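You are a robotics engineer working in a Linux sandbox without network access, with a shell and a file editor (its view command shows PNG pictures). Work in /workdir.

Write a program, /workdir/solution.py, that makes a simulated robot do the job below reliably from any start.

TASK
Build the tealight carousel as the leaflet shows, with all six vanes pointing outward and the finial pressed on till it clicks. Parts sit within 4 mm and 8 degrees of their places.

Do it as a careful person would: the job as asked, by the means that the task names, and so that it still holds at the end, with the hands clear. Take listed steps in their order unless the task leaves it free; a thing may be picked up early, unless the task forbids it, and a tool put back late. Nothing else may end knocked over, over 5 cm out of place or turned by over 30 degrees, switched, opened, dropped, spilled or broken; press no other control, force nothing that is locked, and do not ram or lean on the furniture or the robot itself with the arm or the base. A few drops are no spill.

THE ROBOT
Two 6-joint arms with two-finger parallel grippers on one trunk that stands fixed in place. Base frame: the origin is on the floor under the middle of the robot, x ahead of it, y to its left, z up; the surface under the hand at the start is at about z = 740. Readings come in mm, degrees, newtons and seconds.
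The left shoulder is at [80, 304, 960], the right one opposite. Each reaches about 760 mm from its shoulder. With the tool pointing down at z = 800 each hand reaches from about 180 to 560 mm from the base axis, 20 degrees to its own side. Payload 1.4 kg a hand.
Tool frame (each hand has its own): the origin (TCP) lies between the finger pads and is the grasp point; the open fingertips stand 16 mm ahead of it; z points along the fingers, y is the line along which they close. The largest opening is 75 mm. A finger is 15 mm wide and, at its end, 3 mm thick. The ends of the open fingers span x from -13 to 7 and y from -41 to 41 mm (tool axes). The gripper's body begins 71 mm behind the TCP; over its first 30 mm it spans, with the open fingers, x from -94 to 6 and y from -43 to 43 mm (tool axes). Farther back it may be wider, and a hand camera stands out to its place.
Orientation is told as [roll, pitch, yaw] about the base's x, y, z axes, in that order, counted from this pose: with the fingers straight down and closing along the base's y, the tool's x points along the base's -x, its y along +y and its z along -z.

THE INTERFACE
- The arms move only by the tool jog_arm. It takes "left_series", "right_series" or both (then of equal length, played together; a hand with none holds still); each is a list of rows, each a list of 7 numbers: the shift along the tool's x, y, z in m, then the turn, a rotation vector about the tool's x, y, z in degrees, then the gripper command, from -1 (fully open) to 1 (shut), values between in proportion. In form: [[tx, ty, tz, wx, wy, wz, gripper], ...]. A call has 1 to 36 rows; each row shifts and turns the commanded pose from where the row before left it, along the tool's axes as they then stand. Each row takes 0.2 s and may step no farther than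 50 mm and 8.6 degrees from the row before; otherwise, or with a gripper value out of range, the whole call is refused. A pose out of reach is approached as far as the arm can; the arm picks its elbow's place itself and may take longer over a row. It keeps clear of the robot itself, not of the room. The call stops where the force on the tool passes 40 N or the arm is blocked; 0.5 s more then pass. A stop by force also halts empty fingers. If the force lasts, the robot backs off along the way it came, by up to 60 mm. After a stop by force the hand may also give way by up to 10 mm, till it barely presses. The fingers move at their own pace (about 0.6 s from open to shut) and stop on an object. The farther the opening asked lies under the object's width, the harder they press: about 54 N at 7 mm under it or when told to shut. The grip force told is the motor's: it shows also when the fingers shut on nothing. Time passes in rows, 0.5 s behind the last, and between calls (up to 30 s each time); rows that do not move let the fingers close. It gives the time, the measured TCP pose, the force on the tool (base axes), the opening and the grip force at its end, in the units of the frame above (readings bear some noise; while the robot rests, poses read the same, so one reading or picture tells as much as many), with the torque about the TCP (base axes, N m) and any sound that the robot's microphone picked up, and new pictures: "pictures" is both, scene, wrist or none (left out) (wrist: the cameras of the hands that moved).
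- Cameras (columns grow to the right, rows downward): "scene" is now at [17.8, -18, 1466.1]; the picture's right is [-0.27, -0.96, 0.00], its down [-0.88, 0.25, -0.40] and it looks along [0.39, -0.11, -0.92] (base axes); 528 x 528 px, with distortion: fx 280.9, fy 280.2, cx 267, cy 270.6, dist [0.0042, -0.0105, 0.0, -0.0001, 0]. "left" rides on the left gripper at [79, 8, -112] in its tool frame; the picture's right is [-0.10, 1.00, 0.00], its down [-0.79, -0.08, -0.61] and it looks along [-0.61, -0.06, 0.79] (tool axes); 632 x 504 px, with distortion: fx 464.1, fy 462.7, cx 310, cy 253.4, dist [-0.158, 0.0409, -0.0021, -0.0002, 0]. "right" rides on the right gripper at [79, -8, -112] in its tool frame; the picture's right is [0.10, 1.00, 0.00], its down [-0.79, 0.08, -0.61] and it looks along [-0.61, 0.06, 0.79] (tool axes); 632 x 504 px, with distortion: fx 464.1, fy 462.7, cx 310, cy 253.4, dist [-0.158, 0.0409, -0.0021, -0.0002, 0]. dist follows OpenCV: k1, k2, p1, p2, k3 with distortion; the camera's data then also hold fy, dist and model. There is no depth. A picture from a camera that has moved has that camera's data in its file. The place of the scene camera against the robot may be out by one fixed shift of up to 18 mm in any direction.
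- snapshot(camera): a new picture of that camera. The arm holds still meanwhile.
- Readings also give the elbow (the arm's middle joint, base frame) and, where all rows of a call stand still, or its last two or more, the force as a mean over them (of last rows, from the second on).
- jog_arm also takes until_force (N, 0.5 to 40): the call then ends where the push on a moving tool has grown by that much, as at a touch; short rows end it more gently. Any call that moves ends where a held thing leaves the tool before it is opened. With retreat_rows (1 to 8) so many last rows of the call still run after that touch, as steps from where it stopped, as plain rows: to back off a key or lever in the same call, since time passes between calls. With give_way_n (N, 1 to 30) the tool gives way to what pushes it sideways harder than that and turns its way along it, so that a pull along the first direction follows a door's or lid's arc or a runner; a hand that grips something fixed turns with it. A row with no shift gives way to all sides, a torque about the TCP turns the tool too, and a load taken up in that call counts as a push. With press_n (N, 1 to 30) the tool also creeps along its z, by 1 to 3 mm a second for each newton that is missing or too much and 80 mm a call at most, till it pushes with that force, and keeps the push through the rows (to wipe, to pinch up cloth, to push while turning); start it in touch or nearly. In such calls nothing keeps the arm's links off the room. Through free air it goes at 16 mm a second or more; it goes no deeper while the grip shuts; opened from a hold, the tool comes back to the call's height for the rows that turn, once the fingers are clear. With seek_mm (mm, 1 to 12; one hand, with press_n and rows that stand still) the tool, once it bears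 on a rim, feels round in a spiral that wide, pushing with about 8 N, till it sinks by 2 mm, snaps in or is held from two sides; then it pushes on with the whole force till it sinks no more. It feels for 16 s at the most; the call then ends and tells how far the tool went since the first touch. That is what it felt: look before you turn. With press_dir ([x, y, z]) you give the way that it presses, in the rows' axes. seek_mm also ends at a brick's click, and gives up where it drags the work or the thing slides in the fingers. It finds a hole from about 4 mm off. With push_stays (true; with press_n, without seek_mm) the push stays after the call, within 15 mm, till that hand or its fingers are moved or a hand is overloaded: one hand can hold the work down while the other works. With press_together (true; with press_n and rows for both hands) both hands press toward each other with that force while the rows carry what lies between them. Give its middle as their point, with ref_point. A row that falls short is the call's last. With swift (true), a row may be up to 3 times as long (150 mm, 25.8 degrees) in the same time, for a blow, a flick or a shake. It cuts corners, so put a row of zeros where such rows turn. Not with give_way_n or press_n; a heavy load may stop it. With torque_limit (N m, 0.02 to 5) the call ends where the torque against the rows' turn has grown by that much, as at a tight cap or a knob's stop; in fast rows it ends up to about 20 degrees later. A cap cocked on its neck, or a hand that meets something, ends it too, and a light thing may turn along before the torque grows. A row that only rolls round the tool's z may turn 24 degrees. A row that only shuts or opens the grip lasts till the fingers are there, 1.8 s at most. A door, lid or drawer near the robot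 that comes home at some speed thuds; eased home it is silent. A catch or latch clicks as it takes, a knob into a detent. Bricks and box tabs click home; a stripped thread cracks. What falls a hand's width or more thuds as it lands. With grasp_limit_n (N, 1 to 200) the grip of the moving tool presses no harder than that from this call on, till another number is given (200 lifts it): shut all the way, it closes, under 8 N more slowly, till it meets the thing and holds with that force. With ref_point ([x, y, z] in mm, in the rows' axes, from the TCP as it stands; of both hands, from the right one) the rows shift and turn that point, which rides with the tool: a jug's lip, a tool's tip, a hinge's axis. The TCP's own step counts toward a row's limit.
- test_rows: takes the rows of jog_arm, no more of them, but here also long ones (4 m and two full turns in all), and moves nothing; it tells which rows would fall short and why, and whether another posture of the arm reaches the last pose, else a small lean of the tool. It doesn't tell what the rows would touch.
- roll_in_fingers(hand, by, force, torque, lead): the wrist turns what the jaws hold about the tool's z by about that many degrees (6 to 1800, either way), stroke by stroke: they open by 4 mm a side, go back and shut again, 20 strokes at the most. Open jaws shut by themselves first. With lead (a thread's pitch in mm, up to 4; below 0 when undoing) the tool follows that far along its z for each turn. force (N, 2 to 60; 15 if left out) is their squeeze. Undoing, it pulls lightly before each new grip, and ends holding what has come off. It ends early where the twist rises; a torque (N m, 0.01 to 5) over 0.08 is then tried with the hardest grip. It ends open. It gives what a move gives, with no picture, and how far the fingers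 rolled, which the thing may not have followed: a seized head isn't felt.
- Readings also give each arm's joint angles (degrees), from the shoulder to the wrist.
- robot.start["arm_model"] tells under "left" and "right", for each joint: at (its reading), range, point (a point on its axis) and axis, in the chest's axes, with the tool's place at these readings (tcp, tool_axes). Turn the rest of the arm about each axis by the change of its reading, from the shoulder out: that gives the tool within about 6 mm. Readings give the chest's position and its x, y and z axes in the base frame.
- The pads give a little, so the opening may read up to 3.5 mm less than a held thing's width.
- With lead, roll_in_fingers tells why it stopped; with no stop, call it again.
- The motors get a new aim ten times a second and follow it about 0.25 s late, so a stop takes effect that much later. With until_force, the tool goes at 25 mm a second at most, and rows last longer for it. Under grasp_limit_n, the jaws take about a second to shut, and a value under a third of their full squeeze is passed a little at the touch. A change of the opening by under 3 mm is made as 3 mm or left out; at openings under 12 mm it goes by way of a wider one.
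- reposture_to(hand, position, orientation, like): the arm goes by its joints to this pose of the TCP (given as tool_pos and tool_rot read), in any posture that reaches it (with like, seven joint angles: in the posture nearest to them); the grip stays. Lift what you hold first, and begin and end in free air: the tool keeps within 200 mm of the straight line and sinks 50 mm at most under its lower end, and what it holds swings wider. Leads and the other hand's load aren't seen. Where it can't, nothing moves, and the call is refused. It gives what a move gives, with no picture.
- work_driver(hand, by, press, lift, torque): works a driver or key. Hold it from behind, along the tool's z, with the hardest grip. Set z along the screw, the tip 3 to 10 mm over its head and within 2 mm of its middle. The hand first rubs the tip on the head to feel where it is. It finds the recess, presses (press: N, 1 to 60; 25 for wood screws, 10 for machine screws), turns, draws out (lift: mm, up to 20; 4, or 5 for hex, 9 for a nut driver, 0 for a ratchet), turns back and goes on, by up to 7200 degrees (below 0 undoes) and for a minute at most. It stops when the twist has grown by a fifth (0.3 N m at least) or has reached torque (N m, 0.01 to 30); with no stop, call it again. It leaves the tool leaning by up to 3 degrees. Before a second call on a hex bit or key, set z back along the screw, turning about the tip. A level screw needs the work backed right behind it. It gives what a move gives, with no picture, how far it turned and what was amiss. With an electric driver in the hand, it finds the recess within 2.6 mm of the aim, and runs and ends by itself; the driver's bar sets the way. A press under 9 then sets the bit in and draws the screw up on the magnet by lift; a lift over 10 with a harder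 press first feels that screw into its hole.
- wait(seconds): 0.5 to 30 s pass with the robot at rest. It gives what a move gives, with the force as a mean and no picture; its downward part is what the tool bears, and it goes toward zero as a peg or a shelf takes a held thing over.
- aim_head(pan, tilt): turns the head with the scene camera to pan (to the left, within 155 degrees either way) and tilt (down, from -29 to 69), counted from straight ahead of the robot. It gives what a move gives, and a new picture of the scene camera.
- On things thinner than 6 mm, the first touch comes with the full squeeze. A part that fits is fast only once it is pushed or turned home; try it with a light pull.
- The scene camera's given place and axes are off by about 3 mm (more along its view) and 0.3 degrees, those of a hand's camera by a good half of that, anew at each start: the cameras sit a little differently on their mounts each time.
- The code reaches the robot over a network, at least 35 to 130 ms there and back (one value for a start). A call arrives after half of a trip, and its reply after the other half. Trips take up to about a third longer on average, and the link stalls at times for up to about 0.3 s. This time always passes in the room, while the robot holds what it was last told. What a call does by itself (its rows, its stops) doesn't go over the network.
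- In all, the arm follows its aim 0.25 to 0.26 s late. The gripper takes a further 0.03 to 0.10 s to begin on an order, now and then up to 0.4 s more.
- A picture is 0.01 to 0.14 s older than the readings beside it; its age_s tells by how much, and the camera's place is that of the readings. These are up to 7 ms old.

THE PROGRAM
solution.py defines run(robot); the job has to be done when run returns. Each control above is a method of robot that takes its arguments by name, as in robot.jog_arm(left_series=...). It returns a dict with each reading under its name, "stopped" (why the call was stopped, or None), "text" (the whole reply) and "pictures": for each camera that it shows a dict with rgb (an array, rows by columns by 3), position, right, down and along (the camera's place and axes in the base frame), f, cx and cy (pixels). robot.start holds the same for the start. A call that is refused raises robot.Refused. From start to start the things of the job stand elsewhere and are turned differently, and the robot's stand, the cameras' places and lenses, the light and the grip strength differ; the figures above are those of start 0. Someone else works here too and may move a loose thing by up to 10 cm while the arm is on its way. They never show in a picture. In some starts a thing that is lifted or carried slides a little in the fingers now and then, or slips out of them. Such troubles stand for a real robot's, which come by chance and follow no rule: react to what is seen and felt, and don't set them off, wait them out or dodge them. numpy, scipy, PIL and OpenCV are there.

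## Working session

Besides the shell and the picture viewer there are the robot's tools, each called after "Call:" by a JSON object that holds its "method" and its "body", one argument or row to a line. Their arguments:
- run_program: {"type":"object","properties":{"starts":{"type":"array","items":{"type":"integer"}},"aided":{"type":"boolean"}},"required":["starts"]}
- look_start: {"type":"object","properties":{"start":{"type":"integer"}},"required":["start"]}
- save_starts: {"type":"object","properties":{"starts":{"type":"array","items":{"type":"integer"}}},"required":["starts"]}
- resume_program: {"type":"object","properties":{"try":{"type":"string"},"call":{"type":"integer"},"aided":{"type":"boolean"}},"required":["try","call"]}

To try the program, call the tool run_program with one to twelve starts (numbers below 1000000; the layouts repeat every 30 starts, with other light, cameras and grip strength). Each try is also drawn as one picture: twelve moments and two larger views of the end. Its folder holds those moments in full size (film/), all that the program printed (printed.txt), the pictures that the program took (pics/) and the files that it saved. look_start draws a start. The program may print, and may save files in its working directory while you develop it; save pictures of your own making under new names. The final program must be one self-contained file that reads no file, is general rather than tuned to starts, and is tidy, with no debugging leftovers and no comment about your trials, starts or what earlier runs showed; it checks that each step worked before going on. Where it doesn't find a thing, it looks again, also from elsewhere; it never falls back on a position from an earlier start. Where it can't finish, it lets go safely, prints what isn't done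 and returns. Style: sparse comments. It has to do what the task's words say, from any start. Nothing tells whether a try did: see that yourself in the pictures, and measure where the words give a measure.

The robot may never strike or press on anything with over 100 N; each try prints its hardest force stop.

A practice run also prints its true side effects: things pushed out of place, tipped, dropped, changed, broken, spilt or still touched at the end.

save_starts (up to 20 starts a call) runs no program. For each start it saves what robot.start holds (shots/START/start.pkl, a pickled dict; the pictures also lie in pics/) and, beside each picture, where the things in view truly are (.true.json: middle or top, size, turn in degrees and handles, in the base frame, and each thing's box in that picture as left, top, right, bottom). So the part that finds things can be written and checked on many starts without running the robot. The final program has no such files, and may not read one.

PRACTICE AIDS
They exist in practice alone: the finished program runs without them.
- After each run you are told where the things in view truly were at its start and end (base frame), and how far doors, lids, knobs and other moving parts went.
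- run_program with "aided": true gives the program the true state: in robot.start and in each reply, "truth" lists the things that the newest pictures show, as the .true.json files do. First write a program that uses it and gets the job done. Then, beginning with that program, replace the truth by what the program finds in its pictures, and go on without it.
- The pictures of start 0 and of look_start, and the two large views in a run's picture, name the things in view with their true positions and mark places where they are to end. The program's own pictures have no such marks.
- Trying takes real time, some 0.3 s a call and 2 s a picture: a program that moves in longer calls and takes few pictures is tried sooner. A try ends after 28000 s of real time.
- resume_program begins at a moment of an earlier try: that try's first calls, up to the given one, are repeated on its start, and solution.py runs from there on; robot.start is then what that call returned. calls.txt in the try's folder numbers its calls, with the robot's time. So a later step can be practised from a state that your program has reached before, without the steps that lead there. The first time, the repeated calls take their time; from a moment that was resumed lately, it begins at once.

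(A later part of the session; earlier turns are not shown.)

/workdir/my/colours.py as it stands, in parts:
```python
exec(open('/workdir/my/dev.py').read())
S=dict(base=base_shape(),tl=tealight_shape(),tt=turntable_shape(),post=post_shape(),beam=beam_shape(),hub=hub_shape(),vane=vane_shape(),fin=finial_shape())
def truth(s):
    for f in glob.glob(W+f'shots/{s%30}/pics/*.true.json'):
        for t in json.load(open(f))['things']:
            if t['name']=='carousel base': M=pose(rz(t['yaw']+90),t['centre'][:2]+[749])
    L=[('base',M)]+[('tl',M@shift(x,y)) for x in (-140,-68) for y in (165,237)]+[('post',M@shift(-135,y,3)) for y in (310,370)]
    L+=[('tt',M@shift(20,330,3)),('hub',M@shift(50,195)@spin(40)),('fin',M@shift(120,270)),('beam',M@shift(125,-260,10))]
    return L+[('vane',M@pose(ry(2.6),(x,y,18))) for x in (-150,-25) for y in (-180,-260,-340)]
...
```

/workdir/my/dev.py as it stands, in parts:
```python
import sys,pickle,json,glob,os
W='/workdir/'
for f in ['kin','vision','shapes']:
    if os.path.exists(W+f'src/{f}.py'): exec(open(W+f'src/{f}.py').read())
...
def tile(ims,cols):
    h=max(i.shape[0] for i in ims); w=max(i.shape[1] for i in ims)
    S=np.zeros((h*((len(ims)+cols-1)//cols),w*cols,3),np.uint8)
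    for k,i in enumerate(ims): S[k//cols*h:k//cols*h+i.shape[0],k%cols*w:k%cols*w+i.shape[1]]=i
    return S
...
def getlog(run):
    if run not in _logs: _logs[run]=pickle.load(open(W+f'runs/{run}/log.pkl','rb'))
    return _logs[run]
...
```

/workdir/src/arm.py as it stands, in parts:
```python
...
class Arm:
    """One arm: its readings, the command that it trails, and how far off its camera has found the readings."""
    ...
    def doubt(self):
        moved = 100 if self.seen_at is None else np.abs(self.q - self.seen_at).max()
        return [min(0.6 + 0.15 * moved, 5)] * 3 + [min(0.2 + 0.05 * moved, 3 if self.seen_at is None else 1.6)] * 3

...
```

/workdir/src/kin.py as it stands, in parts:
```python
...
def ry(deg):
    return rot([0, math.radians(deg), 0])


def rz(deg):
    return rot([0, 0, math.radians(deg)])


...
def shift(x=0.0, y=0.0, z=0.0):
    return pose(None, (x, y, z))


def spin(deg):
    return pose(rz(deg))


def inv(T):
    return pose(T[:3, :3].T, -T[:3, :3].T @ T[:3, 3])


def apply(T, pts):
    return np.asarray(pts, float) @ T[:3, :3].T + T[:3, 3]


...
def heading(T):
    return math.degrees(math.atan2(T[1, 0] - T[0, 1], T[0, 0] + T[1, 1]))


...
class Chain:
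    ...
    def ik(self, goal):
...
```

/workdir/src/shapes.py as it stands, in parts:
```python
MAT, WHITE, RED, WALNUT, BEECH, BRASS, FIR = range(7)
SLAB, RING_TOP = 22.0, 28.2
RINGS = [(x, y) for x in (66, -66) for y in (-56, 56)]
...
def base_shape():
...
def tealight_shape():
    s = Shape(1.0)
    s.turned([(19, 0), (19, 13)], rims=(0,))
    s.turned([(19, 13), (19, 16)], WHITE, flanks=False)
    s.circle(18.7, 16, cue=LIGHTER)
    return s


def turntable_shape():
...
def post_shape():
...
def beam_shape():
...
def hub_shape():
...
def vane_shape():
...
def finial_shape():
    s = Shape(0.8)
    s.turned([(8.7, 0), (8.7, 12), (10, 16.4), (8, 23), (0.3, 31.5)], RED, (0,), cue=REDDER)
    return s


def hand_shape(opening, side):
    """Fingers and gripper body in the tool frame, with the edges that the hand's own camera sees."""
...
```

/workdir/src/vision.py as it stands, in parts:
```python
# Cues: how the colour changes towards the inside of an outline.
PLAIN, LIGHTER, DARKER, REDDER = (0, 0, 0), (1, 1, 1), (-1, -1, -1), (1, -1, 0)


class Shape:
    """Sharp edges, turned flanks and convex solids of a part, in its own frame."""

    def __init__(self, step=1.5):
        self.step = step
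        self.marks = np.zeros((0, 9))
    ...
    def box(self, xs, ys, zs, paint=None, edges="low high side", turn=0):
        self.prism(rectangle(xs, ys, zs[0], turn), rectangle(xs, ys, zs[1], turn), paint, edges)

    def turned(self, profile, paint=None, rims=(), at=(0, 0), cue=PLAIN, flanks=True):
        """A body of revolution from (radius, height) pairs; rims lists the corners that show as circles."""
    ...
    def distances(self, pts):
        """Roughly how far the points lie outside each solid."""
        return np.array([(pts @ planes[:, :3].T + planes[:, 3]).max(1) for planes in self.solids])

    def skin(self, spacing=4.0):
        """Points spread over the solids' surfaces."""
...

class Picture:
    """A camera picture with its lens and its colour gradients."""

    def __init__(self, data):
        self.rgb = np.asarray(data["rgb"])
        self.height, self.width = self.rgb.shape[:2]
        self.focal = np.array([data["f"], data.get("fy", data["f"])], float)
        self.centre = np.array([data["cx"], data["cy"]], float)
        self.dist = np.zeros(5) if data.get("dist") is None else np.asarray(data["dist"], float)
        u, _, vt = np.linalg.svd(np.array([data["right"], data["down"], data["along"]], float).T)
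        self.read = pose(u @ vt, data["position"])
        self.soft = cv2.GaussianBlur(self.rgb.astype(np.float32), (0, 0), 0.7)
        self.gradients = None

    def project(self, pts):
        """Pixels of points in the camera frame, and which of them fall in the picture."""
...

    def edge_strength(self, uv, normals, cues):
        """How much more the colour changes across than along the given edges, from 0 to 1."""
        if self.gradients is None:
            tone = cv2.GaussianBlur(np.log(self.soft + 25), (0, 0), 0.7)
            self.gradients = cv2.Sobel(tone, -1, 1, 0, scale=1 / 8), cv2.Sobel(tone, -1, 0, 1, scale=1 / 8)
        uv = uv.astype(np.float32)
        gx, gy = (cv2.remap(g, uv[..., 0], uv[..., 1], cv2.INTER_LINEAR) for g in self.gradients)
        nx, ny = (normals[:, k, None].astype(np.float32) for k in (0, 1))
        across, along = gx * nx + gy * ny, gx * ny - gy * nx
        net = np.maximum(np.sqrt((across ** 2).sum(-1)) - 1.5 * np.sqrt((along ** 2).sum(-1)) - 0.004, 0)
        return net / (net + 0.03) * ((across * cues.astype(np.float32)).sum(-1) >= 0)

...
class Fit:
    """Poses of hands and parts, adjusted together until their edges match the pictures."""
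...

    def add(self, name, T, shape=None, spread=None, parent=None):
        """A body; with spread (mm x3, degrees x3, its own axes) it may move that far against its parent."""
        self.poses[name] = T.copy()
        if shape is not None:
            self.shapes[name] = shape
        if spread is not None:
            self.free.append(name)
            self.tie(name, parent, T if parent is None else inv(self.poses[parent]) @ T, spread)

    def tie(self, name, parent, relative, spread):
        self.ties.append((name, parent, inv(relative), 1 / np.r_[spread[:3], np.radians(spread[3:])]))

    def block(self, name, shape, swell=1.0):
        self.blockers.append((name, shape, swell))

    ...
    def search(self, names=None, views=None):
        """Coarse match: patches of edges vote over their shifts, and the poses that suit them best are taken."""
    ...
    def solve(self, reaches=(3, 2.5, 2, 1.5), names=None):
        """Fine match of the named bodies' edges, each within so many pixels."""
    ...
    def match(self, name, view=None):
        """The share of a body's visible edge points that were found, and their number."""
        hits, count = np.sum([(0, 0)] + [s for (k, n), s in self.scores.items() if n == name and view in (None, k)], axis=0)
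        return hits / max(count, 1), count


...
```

View /workdir/my/a.png

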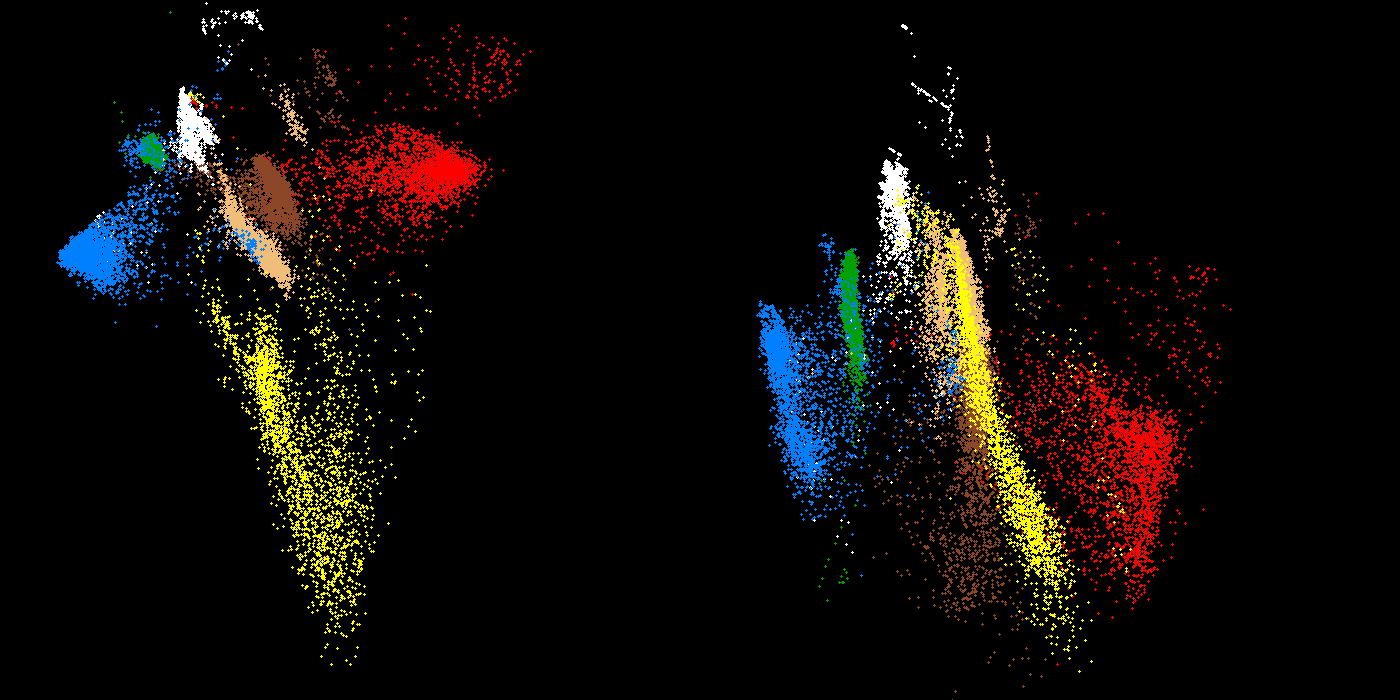

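```bash
cd /workdir && cat >> src/shapes.py <<'E'


def holder_shape(top, bottom, radius=None):
    s = Shape()
    if radius:
        s.turned([(radius, bottom), (radius, top)], flanks=False)
    else:
        s.box((-12, 12), (-12, 12), (bottom, top), edges="")
    return s


class Kind:
    """A sort of part: its shape, its symmetry about the upright, and how it stands before it is picked up."""

    def __init__(self, name, shape, count, period, lift=0.0, holder=None, droop=0.0, sway=0.3):
        self.name, self.shape, self.count, self.period = name, shape, count, period
        self.holder, self.sway = holder, sway
        self.standing = pose(ry(droop), (0, 0, lift))
        self.skin = shape.skin()
        self.probes = self.paint_probes()

    def paint_probes(self, count=40):
        """For each paint, points inside the painted solids and points just outside them."""
        random = np.random.default_rng(0)
        probes = {}
        for paint in set(self.shape.paints) - {None}:
            own = np.array([p == paint for p in self.shape.paints])
            near = self.skin[np.abs(self.shape.distances(self.skin)[own].min(0)) < 0.5]
            pts = near[random.integers(len(near), size=6000)] + random.normal(0, 1, (6000, 3)) * random.uniform(0.5, 8, (6000, 1))
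            gaps = self.shape.distances(pts)
            free = gaps.min(0) > 1 if self.holder is None else np.minimum(gaps.min(0), self.holder.distances(pts).min(0) - 4) > 1
            gap = gaps[own].min(0)
            probes[paint] = pts[gap < -0.6][:count], pts[free & (gap > 5) & (gap < 10)][:count]
        return probes


BASE = Kind("base", base_shape(), 1, 180, sway=0.1)
TURNTABLE = Kind("turntable", turntable_shape(), 1, 120, 3, holder_shape(14, -3, 14), sway=1.2)
HUB = Kind("hub", hub_shape(), 1, 60)
BEAM = Kind("beam", beam_shape(), 1, 180, 10)
POST = Kind("post", post_shape(), 2, 0, 3, holder_shape(14, -3, 14), sway=1.0)
TEALIGHT = Kind("tealight", tealight_shape(), 4, 0)
VANE = Kind("vane", vane_shape(), 6, 360, 18, holder_shape(0, -18), droop=2.6, sway=0.8)
FINIAL = Kind("finial", finial_shape(), 1, 0)
KINDS = [BASE, TURNTABLE, HUB, BEAM, POST, TEALIGHT, VANE, FINIAL]
E
python3 - <<'E'
v=open('/workdir/src/vision.py').read()
v=v.replace('''class Picture:
    """A camera picture with its lens and its colour gradients."""
''','''class Picture:
    """A camera picture with its lens, its colour gradients and its paints."""
''')
v=v.replace('''        self.gradients = None

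''','''        self.gradients = self.paints = None

''',1)
v=v.replace('''    def edge_strength(self''','''    def paint_shares(self):
        """How likely each pixel shows each paint, judged against the mat's colour."""
        if self.paints is None:
            red, green, blue = np.log(self.soft + 8).transpose(2, 0, 1)
            tones = np.dstack([red - green, blue - green, green])
            greenish = (np.abs(green - (red + blue) / 2 - 0.135) < 0.06) & (np.abs(red - blue - 0.07) < 0.22)
            tones -= np.median(tones[greenish], axis=0) if greenish.mean() > 0.02 else [-0.1, -0.14, np.median(green)]
            likely = np.array([np.exp(-0.5 * (((tones - mean) / width) ** 2).sum(-1)) for mean, width in np.float32(PAINTS)])
            self.paints = likely / (likely.sum(0) + 0.003)
        return self.paints

    def silhouette(self, T, shape, paint=None):
        """The pixels that a shape, or its solids of one paint, cover; T takes it into the camera frame."""
        mask = np.zeros((self.height, self.width), np.uint8)
        for corners, own in zip(shape.corners, shape.paints):
            pts = apply(T, corners)
            if paint in (None, own) and pts[:, 2].min() > 5:
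                pts[:, :2] = np.clip(pts[:, :2], -1.1 * pts[:, 2:], 1.1 * pts[:, 2:])
                cv2.fillConvexPoly(mask, cv2.convexHull(np.int32(self.project(pts)[0].round())), 1)
        return mask

    def edge_strength(self''')
v=v.replace('''PLAIN, LIGHTER, DARKER, REDDER = (0, 0, 0), (1, 1, 1), (-1, -1, -1), (1, -1, 0)
''','''PLAIN, LIGHTER, DARKER, REDDER = (0, 0, 0), (1, 1, 1), (-1, -1, -1), (1, -1, 0)
# Paints: log red/green, log blue/green and log green against the mat, as mean and width.
MAT, WHITE, RED, WALNUT, BEECH, BRASS, FIR = range(7)
PAINTS = [((0, 0, -0.05), (0.04, 0.045, 0.4)), ((0.14, 0.05, 0.5), (0.05, 0.08, 0.25)),
          ((0.92, -0.05, -0.75), (0.17, 0.12, 0.45)), ((0.42, -0.11, -0.65), (0.08, 0.07, 0.4)),
          ((0.37, -0.26, 0.02), (0.07, 0.09, 0.27)), ((0.48, -0.8, -0.5), (0.14, 0.25, 0.6)),
          ((-0.19, -0.28, -0.4), (0.07, 0.07, 0.3))]
''')
open('/workdir/src/vision.py','w').write(v)
s=open('/workdir/src/shapes.py').read()
s=s.replace('MAT, WHITE, RED, WALNUT, BEECH, BRASS, FIR = range(7)\n','')
open('/workdir/src/shapes.py','w').write(s)
E
cat > src/bench.py <<'E'
class Part:
    """A part on the bench, in a hand or in its seat: its pose is kept against whatever carries it."""

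    def __init__(self, kind, T):
        self.kind, self.shape = kind, kind.shape
        self.holder = kind.holder
        self.attach(None, T, (1.5, 1.5, 0.4, kind.sway, kind.sway, 1.5))

    def attach(self, parent, local, play, seat=None):
        self.parent, self.local, self.play = parent, local, play
        self.rest = local if seat is None else seat

    @property
    def pose(self):
        return self.local if self.parent is None else self.parent.pose @ self.local

    @property
    def seated(self):
        return isinstance(self.parent, Part)

    def moved(self, local):
        """Takes a measured pose; the pose that is expected next follows it only where the part is free to move."""
        self.local = local
        if isinstance(self.parent, Arm):
            self.rest = local
        elif not self.seated or self.kind in (TURNTABLE, HUB):
            place = self.rest[:3, 3] if self.seated else (local[0, 3], local[1, 3], self.rest[2, 3])
            self.rest = pose(rz(heading(local @ inv(self.rest))) @ self.rest[:3, :3], place)


class Bench:
    """What is known of the parts and the hands, kept up to date from the hand cameras."""

    def __init__(self, arms):
        self.arms = arms
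        self.parts, self.fixtures = [], []
        self.height = 745.0

    def all(self, kind):
        return [part for part in self.parts if part.kind is kind]

    def model(self, pictures, unsure):
        fit = Fit()
        for arm in self.arms:
            fit.add(arm, arm.pose, spread=arm.doubt() if arm in pictures else None)
            fit.block(arm, hand_shape(arm.opening, arm.side), 1.0 if arm in pictures else 6.0)
        for arm, picture in pictures.items():
            fit.view(picture, arm, arm.mount)
        for part in sorted(self.parts, key=self.depth):
            fit.add(part, part.pose, part.shape, unsure.get(part, part.play), part.parent, None if part in unsure else part.rest)
            if part.holder:
                fit.block(part, part.holder, 0.3)
        for number, (T, shape) in enumerate(self.fixtures):
            fit.add(number, T)
            fit.block(number, shape)
        return fit

    def depth(self, part):
        return 1 + self.depth(part.parent) if part.seated else 0

    def look(self, arms, unsure=None, pictures=None):
        """Locates hands and parts in fresh pictures; unsure maps parts to how far off they may be."""
        unsure = unsure or {}
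        pictures = pictures or {arm: arm.picture() for arm in arms}
        fit = self.model(pictures, unsure)
        steady = [part for part in self.parts if part not in unsure]
        for view in fit.views:
            if view[1].doubt()[3] > 0.3:
                fit.search([part for part in steady if part.parent is not view[1]], [view])
        for part in unsure:
            fit.solve((3, 2.5), steady).search([part])
            steady.append(part)
        fit.solve()
        self.absorb(fit)
        return fit

    def absorb(self, fit):
        for number, (_, arm, _) in enumerate(fit.views):
            hits, count = np.sum([(0, 0)] + [s for (k, part), s in fit.scores.items() if k == number and part.parent is not arm], axis=0)
            if hits > max(50, 0.5 * count):
                arm.error, arm.seen_at = inv(arm.read) @ fit.poses[arm], arm.q
        for part in self.parts:
            if self.found(fit, part):
                part.moved(fit.poses[part] if part.parent is None else inv(fit.poses[part.parent]) @ fit.poses[part])

    @staticmethod
    def found(fit, part, least=0.55):
        share, count = fit.match(part)
        return share > least and count > 12

    def discover(self, arm, picture, kinds=KINDS):
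        """Adds the missing parts that a picture shows."""
        for kind in kinds:
            if kind is not BASE and not self.all(BASE):
                return
            for T in self.propose(arm, picture, kind) if len(self.all(kind)) < kind.count else []:
                if len(self.all(kind)) < kind.count and self.vacant(kind, T):
                    self.confirm(arm, picture, Part(kind, T))

    def vacant(self, kind, T):
        pts = apply(T, kind.skin[::1 + len(kind.skin) // 150])
        return all(np.mean(part.shape.distances(apply(inv(part.pose), pts)).min(0) < 3) < 0.15 for part in self.parts)

    def open_pixels(self, arm, picture, but=None):
        """Where the picture shows neither a hand nor a known part."""
        back = inv(arm.pose @ arm.mount)
        bodies = [(other.pose, hand_shape(other.opening, other.side)) for other in self.arms] + self.fixtures
        bodies += [(part.pose, shape) for part in self.parts for shape in (part.shape, part.holder) if shape and part is not but]
        covered = np.max([picture.silhouette(back @ T, shape) for T, shape in bodies], axis=0)
        covered[int(0.83 * picture.height):] = 1
        return cv2.dilate(covered, np.ones((5, 5), np.uint8)) == 0

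    def propose(self, arm, picture, kind):
        """Poses on the bench at which a part's paints would explain the picture, best first."""
        camera, shares, clear = arm.pose @ arm.mount, picture.paint_shares(), self.open_pixels(arm, picture)
        random = np.random.default_rng(0)
        standing = shift(z=self.height) @ kind.standing
        probes = {paint: [apply(standing, pts) for pts in pair] for paint, pair in kind.probes.items()}

        def score(places):
            turn = np.exp(1j * places[:, 2:])
            total, seen = 0, 0
            for paint, pair in probes.items():
                for pts, sign in zip(pair, (1, -1)):
                    flat = (pts[:, 0] + 1j * pts[:, 1]) * turn + places[:, :1] + 1j * places[:, 1:2]
                    uv, ok = picture.project(apply(inv(camera), np.stack([flat.real, flat.imag, pts[:, 2] + 0 * flat.real], -1)))
                    u, v = np.int32(uv.round() * ok[..., None]).transpose(2, 0, 1)
                    ok &= clear[v, u]
                    total = total + sign * ((shares[paint][v, u] * ok).sum(1) + (sign < 0) * 2) / (ok.sum(1) + 3)
                    seen = seen + ok.mean(1)
            return total / len(probes) * np.clip(seen / len(probes) / 1.4, 0, 1)

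        paint = min(probes)
        by_mat = cv2.blur(shares[MAT], (61, 61)) > 0.15
        v, u = np.nonzero((shares[paint] > 0.6) & clear & by_mat)
        if len(u) < 25:
            return []
        pick = random.integers(len(u), size=3000)
        rays = picture.rays(np.c_[u[pick], v[pick]]) @ camera[:3, :3].T
        anchors = probes[paint][0][random.integers(len(probes[paint][0]), size=len(pick))]
        hits = camera[:3, 3] + rays * ((anchors[:, 2] - camera[2, 3]) / np.minimum(rays[:, 2], -0.05))[:, None]
        turns = random.uniform(0, math.radians(kind.period), len(pick))
        flat = hits[:, 0] + 1j * hits[:, 1] - (anchors[:, 0] + 1j * anchors[:, 1]) * np.exp(1j * turns)
        places = np.c_[flat.real, flat.imag, turns]
        size = np.linalg.norm(probes[paint][0][:, :2], axis=1).max()
        for step in (8, 5, 3, 2, 1, 0):
            scores = score(places)
            order, best = np.argsort(-scores), []
            while len(order) and len(best) < (kind.count + 2) * (4 if step > 4 else 1):
                best.append(order[0])
                order = order[np.linalg.norm(places[order, :2] - places[order[0], :2], axis=1) > (12 if step > 4 else 25)]
            leaders, scores = places[best], scores[best]
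            jitter = random.normal(size=(1200, 3)) * step * np.array([1, 1, (kind.period > 0) * 1.5 / size])
            places = np.vstack([leaders, leaders[random.integers(len(leaders), size=1200)] + jitter])
        return [pose(rz(math.degrees(turn)), (x, y, 0)) @ standing for (x, y, turn), s in zip(leaders, scores) if s > 0.2]

    def confirm(self, arm, picture, part):
        """Keeps a proposed part if its edges and paints are there."""
        first = part.kind is BASE and arm.seen_at is None
        self.parts.append(part)
        fit = self.model({arm: picture}, {part: (8, 8, 8 if first else 0.5, part.kind.sway, part.kind.sway, 7)})
        fit.solve((2.5, 2), self.parts[:-1]).search([part]).solve()
        share, count = fit.match(part)
        back = inv(fit.camera(fit.views[0])) @ fit.poses[part]
        paint = min(part.kind.probes)
        pixels = (picture.silhouette(back, part.shape, paint) > 0)
        shown = pixels & self.open_pixels(arm, picture, part)
        painted = picture.paint_shares()[paint][shown].sum() / max(shown.sum(), 1)
        good = share > 0.68 and count > 20 and painted > 0.45 and shown.sum() > 0.55 * pixels.sum()
        self.note(part, share, count, painted, shown.sum() / max(pixels.sum(), 1), good)
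        if not good:
            self.parts.pop()
            return
        if first:
            self.height = part.rest[2, 3] = fit.poses[part][2, 3]
        self.absorb(fit)

    def note(self, *args):
        pass
E
python3 - <<'E'
v=open('/workdir/src/vision.py').read()
v=v.replace('''    def add(self, name, T, shape=None, spread=None, parent=None):
        """A body; with spread (mm x3, degrees x3, its own axes) it may move that far against its parent."""
        self.poses[name] = T.copy()
        if shape is not None:
            self.shapes[name] = shape
        if spread is not None:
            self.free.append(name)
            self.tie(name, parent, T if parent is None else inv(self.poses[parent]) @ T, spread)

    def tie(self, name, parent, relative, spread):
        self.ties.append((name, parent, inv(relative), 1 / np.r_[spread[:3], np.radians(spread[3:])]))
''','''    def add(self, name, T, shape=None, spread=None, parent=None, rest=None):
        """A body; with spread (mm x3, degrees x3, its own axes) it may move that far from its rest against its parent."""
        self.poses[name] = T.copy()
        if shape is not None:
            self.shapes[name] = shape
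        if spread is not None:
            if rest is None:
                rest = T if parent is None else inv(self.poses[parent]) @ T
            self.free.append(name)
            self.ties.append((name, parent, inv(rest), 1 / np.r_[spread[:3], np.radians(spread[3:])]))
''')
open('/workdir/src/vision.py','w').write(v)
d=open('/workdir/my/dev.py').read()
d=d.replace("['kin','vision','shapes']","['kin','vision','shapes','arm','bench','paths','job']").replace("import sys,pickle,json,glob,os","import sys,pickle,json,glob,os,time")
open('/workdir/my/dev.py','w').write(d)
E
cat > my/test_find.py <<'E'
exec(open('/workdir/my/colours.py').read().split("if __name__")[0])
class R: pass
names=dict(base=BASE,tl=TEALIGHT,tt=TURNTABLE,post=POST,beam=BEAM,hub=HUB,vane=VANE,fin=FINIAL)
verbose=len(sys.argv)>1
for s in [int(a) for a in sys.argv[1:]] or (30,31,34,35,39,42,43,49,50,52,54,58):
    r=R(); r.start=pickle.load(open(W+f'shots/{s%30}/start.pkl','rb')); t0=time.time()
    arms={k:Arm(r,k) for k in ('left','right')}; b=Bench(list(arms.values())); L=getlog(f'007_start{s}'); tr=truth(s)
    notes=[]
    def note(p,*a):
        e=min((np.linalg.norm(T[:2,3]-p.pose[:2,3]) for n,T in tr if names[n] is p.kind))
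        if verbose or (e<25)!=bool(a[-1]): notes.append(f'   {p.kind.name} err {e:.0f} '+' '.join(f'{x:.2f}' for x in a))
    b.note=note
    for k in (1,0,2,3,4):
        side,read,mount,o,d=L[k]; a=arms[side]; a.read,a.mount,a.opening=read,mount,o; a.q=a.chain.ik(read); pic=Picture(d)
        b.look([a],pictures={a:pic}); b.discover(a,pic)
    G=tr[0][1]@inv(b.all(BASE)[0].pose) if b.all(BASE) else np.eye(4)
    if abs(heading(G))>90: G=tr[0][1]@spin(180)@inv(b.all(BASE)[0].pose)
    errs=[min((np.linalg.norm(T[:3,3]-(G@p.pose)[:3,3]) for n,T in tr if names[n] is p.kind)) for p in b.parts]
    print(s,f'{time.time()-t0:.0f}s h={b.height:.1f}','missing',[k.name for k in KINDS if len(b.all(k))<k.count],'max err',np.max(errs).round(1)); print('\n'.join(notes))
E
python3 my/test_find.py
```

```text
30 11s h=746.2 missing ['turntable', 'beam', 'vane'] max err 1.2
   base err 12 0.42 517.00 0.72 0.83 0.00
   beam err 9 0.79 78.00 0.82 0.29 0.00
   vane err 14 0.50 132.00 0.87 1.00 0.00
   vane err 7 0.19 144.00 0.20 1.00 0.00
   vane err 14 0.38 90.00 0.70 0.84 0.00
31 12s h=746.3 missing ['turntable', 'beam', 'vane'] max err 2.7
   beam err 7 0.78 87.00 0.82 0.38 0.00
   vane err 16 0.36 141.00 0.80 1.00 0.00
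   vane err 5 0.29 113.00 0.45 1.00 0.00
   vane err 21 0.30 87.00 0.71 0.80 0.00
   vane err 21 0.34 142.00 0.69 1.00 0.00
   tealight err 20 0.72 40.00 0.90 0.54 0.00
   post err 10 0.97 63.00 0.82 0.50 0.00
   post err 21 0.54 143.00 0.00 0.00 0.00
   post err 20 0.50 74.00 0.68 0.59 0.00
34 12s h=746.5 missing ['turntable', 'vane'] max err 2.0
   hub err 3 0.44 202.00 0.58 1.00 0.00
   vane err 9 0.26 143.00 0.71 1.00 0.00
   vane err 19 0.22 96.00 0.44 1.00 0.00
   vane err 9 0.23 146.00 0.15 1.00 0.00
   vane err 10 0.41 110.00 0.65 0.98 0.00
   tealight err 4 0.92 38.00 0.91 0.48 0.00
35 10s h=745.5 missing ['turntable', 'beam', 'vane'] max err 2.7
   base err 17 0.49 536.00 0.69 0.88 0.00
   base err 43 0.94 311.00 0.68 1.00 1.00
   beam err 20 0.32 102.00 0.67 0.46 0.00
   vane err 7 0.47 143.00 0.86 1.00 0.00
   vane err 7 0.36 110.00 0.65 0.96 0.00
   finial err 29 1.00 26.00 0.80 1.00 1.00
   post err 33 0.88 145.00 0.78 1.00 1.00
   post err 32 0.89 75.00 0.83 0.57 1.00Traceback (most recent call last):
  File "/workdir/my/test_find.py", line 19, in <module>
    print(s,f'{time.time()-t0:.0f}s h={b.height:.1f}','missing',[k.name for k in KINDS if len(b.all(k))<k.count],'max err',np.max(errs).round(1)); print('\n'.join(notes))
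                                                                                                                           ~~~~~~^^^^^^
    return _wrapreduction(a, np.maximum, 'max', axis, None, out,
                          keepdims=keepdims, initial=initial, where=where)
    return ufunc.reduce(obj, axis, dtype, out, **passkwargs)
           ~~~~~~~~~~~~^^^^^^^^^^^^^^^^^^^^^^^^^^^^^^^^^^^^^
ValueError: zero-size array to reduction operation maximum which has no identity
```

```bash
cd /workdir && cat > my/show_prop.py <<'E'
exec(open('/workdir/my/colours.py').read().split("if __name__")[0])
class R: pass
cols=np.array([(60,130,60),(255,255,255),(0,0,255),(40,70,140),(120,190,240),(0,255,255),(255,128,0)],float)
ims=[]
for s,k,kinds in eval(sys.argv[1]):
    r=R(); r.start=pickle.load(open(W+f'shots/{s%30}/start.pkl','rb'))
    arms={k:Arm(r,k) for k in ('left','right')}; b=Bench(list(arms.values())); b.height=749
    side,read,mount,o,d=getlog(f'007_start{s}')[k]; a=arms[side]; a.read,a.mount,a.opening=read,mount,o; pic=Picture(d)
    f=Fit()
    for j,(n,T) in enumerate(truth(s)): f.add(j,T,S[n])
    f.add('h',read,None,(5,5,5,3,3,3)); f.block('h',hand_shape(o,side),1.5); f.view(pic,'h',mount); f.search().solve(); a.error=inv(read)@f.poses['h']
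    im=np.einsum('khw,kc->hwc',pic.paint_shares(),cols)*(0.4+0.6*b.open_pixels(a,pic))[...,None]; im=im.astype(np.uint8).copy()
    for kind in kinds:
        for T in b.propose(a,pic,kind):
            m=pic.silhouette(inv(a.pose@mount)@T,kind.shape); cv2.drawContours(im,cv2.findContours(m,cv2.RETR_LIST,cv2.CHAIN_APPROX_NONE)[0],-1,(255,0,255),1)
    ims.append(im[::-1,::-1])
cv2.imwrite(W+'my/a.png',tile(ims,3))
E
python3 my/show_prop.py "[(30,0,[VANE,BEAM]),(30,1,[VANE,BASE]),(30,2,[TURNTABLE,HUB,FINIAL]),(31,3,[TURNTABLE,POST]),(39,1,[BASE,VANE]),(49,4,[TURNTABLE,TEALIGHT,POST])]"
```

```text
(no output)
```

View /workdir/my/a.png

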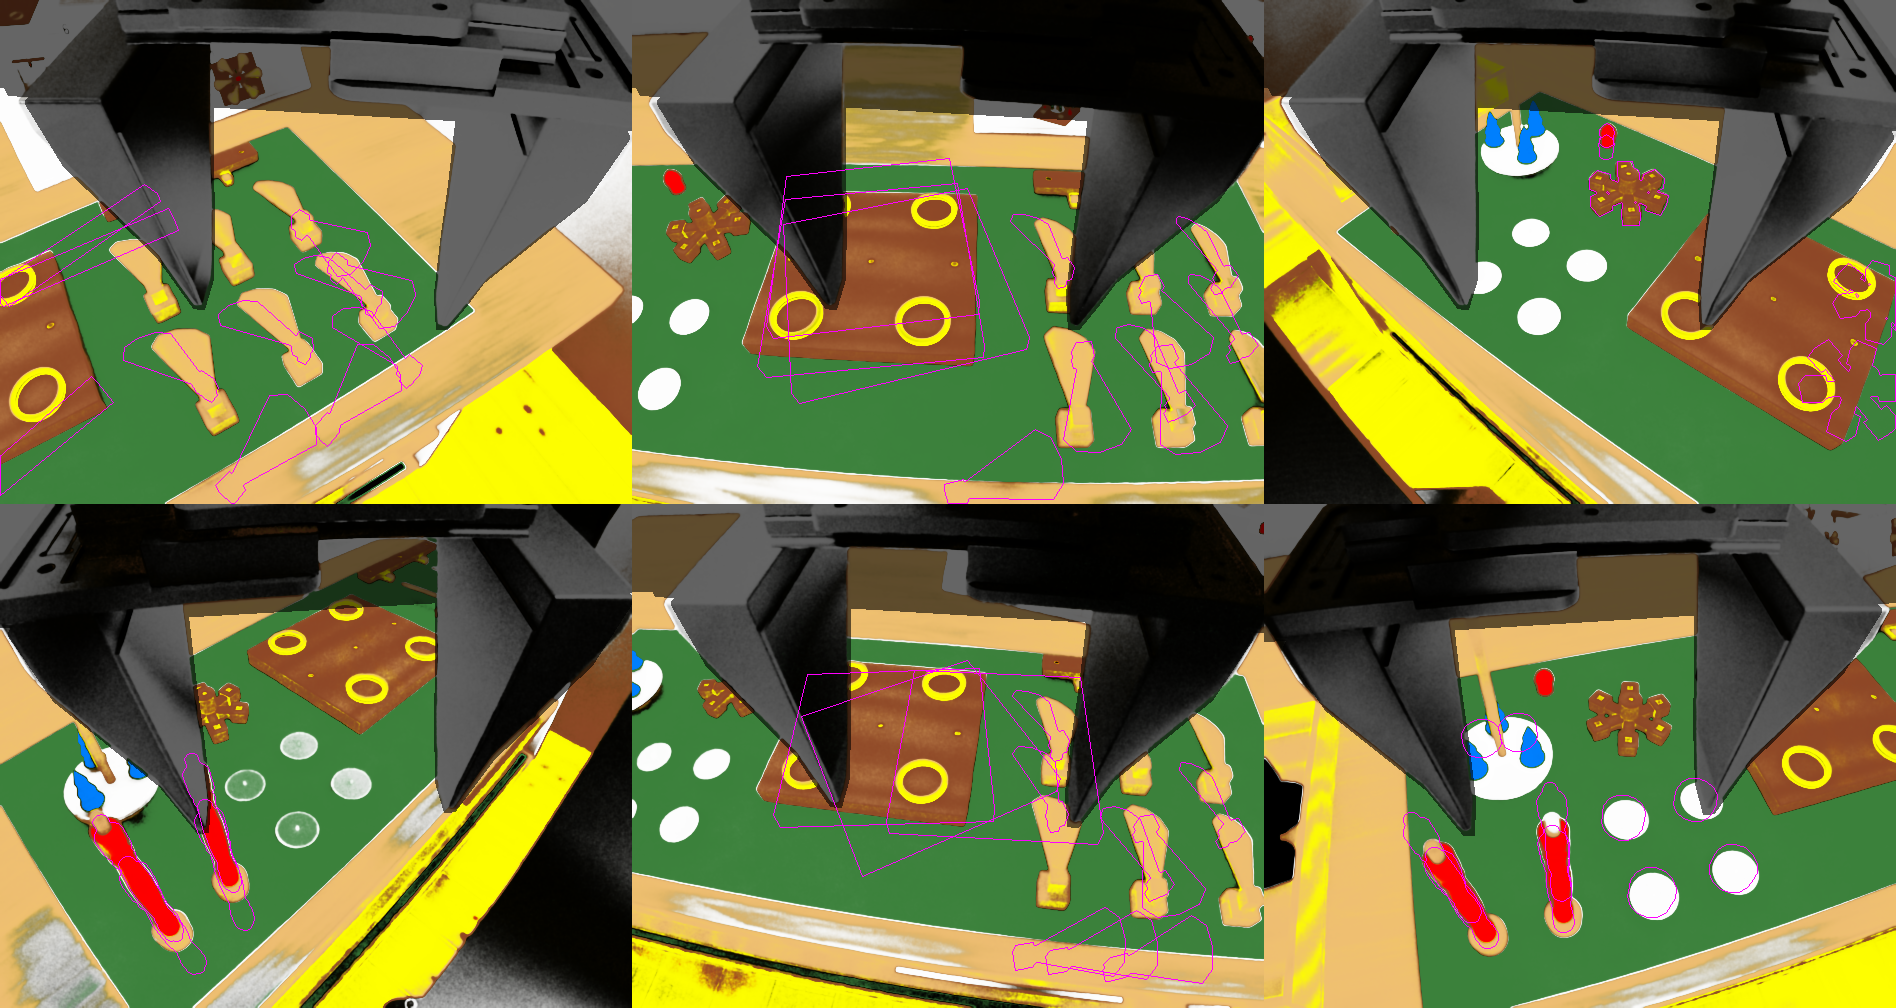

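```bash
cd /workdir && python3 - <<'E'
s=open('/workdir/src/shapes.py').read()
a=s.index('    def paint_probes'); b=s.index('BASE = Kind')
s=s[:a]+'''    def paint_probes(self, paint, count=70):
        """Points just inside the solids of one paint, and points beside them."""
        random = np.random.default_rng(0)
        own = np.array([p == paint for p in self.shape.paints])
        near = self.skin[np.abs(self.shape.distances(self.skin)[own].min(0)) < 0.5]
        pts = near[random.integers(len(near), size=3000)]
        inside, beside = pts + random.normal(0, 1, pts.shape), pts + random.normal(0, 6, pts.shape)
        aside = cKDTree(near[:, :2]).query(beside[:, :2])[0]
        return inside[self.shape.distances(inside)[own].min(0) < -0.5][:count], beside[(aside > 4) & (aside < 10)][:count]


'''+s[b:]
s=s.replace('def __init__(self, name, shape, count, period, lift','def __init__(self, name, shape, paints, count, period, lift')
s=s.replace('        self.probes = self.paint_probes()','        self.paint = paints[0]\n        self.probes = {paint: self.paint_probes(paint) for paint in paints}')
for n,p in dict(base='WALNUT, BRASS',turntable='WHITE, FIR',hub='WALNUT',beam='WALNUT',post='RED',tealight='WHITE',vane='BEECH',finial='RED').items():
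    s=s.replace(f'"{n}", {n}_shape(), ',f'"{n}", {n}_shape(), [{p}], ')
open('/workdir/src/shapes.py','w').write(s)
v=open('/workdir/src/vision.py').read()
v=v.replace("((0.14, 0.05, 0.5), (0.05, 0.08, 0.25))","((0.13, 0.07, 0.52), (0.06, 0.12, 0.22))").replace("np.abs(red - blue - 0.07) < 0.22","np.abs(red - blue - 0.09) < 0.26")
v=v.replace('''            self.ties.append((name, parent, inv(rest), 1 / np.r_[spread[:3], np.radians(spread[3:])]))
''','''            self.tie(name, parent, rest, spread)

    def tie(self, name, parent, rest, spread):
        self.ties.append((name, parent, inv(rest), 1 / np.r_[spread[:3], np.radians(spread[3:])]))
''')
open('/workdir/src/vision.py','w').write(v)
b=open('/workdir/src/bench.py').read()
b=b.replace('        paint = min(probes)\n','        paint = kind.paint\n').replace('        paint = min(part.kind.probes)\n','        paint = part.kind.paint\n')
b=b.replace('''        fit.solve((2.5, 2), self.parts[:-1]).search([part]).solve()
''','''        fit.tie(part, arm, inv(arm.pose) @ part.pose, (9, 9, 9, 9, 9, 9))
        fit.solve((2.5, 2), self.parts[:-1]).search([part])
        fit.ties.pop()
        fit.solve((5, 4, 3, 2.5, 2, 1.5))
''')
b=b.replace("if s > 0.2]","if s > 0.3]")
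open('/workdir/src/bench.py','w').write(b)
E
sed -i 's/np.max(errs)/np.max(errs+[0])/' my/test_find.py; python3 my/test_find.py
```

```text
30 8s h=747.7 missing ['hub', 'beam', 'vane', 'finial'] max err 1.3
   base err 11 0.42 520.00 0.72 0.83 0.00
   base err 7 0.36 525.00 0.75 0.81 0.00
   hub err 23 0.38 216.00 0.58 0.64 0.00
31 16s h=746.4 missing ['beam', 'vane'] max err 4.3
   base err 3 0.33 540.00 0.70 0.86 0.00
   beam err 22 0.78 88.00 0.80 0.39 0.00
   tealight err 20 0.72 40.00 0.89 0.53 0.00
   post err 18 0.97 66.00 0.81 0.50 0.00
   post err 5 0.54 127.00 0.00 0.00 0.00
34 9s h=746.5 missing [] max err 1.6
   tealight err 9 0.92 38.00 0.91 0.48 0.00
   tealight err 12 0.66 80.00 0.99 1.00 0.00
35 11s h=746.8 missing ['beam', 'vane'] max err 0.7
   base err 17 0.49 529.00 0.69 0.89 0.00
39 13s h=746.0 missing ['beam', 'post', 'vane'] max err 249.8
   base err 19 0.30 400.00 0.68 0.78 0.00
   turntable err 30 0.88 108.00 0.81 0.63 1.00
   hub err 29 0.92 335.00 0.75 1.00 1.00
   tealight err 27 0.92 59.00 0.89 1.00 1.00
   post err 32 0.84 164.00 0.80 0.94 1.00
   post err 8 0.86 84.00 0.00 0.00 0.00
   finial err 220 0.76 25.00 0.75 0.93 1.00
42 17s h=747.2 missing ['beam', 'vane'] max err 4.0
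   beam err 2 0.98 104.00 0.83 0.43 0.00
   beam err 9 0.93 116.00 0.81 0.44 0.00
   tealight err 11 0.67 73.00 0.98 1.00 0.00
43 8s h=747.3 missing ['beam', 'post'] max err 249.8
   post err 9 0.34 152.00 0.00 0.07 0.00
   finial err 231 0.96 24.00 0.86 0.92 1.00
   post err 14 0.95 57.00 0.93 0.18 0.00
49 9s h=747.7 missing ['beam', 'tealight', 'vane'] max err 0.6
   base err 17 0.43 359.00 0.75 0.79 0.00
   base err 23 0.51 344.00 0.73 0.85 0.00
   base err 13 0.47 474.00 0.74 0.89 0.00
   tealight err 8 0.68 78.00 0.99 1.00 0.00
   tealight err 7 0.60 89.00 0.99 1.00 0.00
   vane err 11 0.72 36.00 0.79 0.39 0.00
   tealight err 9 0.52 85.00 0.99 1.00 0.00
50 11s h=746.7 missing ['beam'] max err 2.4
   finial err 12 1.00 14.00 0.81 1.00 0.00
   beam err 1 0.98 123.00 0.82 0.48 0.00
   post err 18 0.66 56.00 0.85 0.22 0.00
52 16s h=747.0 missing ['beam', 'vane'] max err 1.8
   beam err 23 0.60 106.00 0.84 0.49 0.00
54 18s h=746.9 missing ['beam', 'post', 'vane'] max err 8.5
   hub err 32 0.92 337.00 0.79 1.00 1.00
   tealight err 26 0.77 73.00 0.93 1.00 1.00
   finial err 40 1.00 33.00 0.73 1.00 1.00
   vane err 25 0.79 110.00 0.77 1.00 1.00
   turntable err 38 0.87 136.00 0.74 0.81 1.00
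   tealight err 30 0.91 66.00 0.94 1.00 1.00
   post err 26 0.82 160.00 0.86 0.83 1.00
   post err 11 0.37 81.00 0.00 0.00 0.00
58 19s h=746.9 missing ['beam', 'vane'] max err 0.9
   beam err 8 0.84 111.00 0.80 0.41 0.00
```

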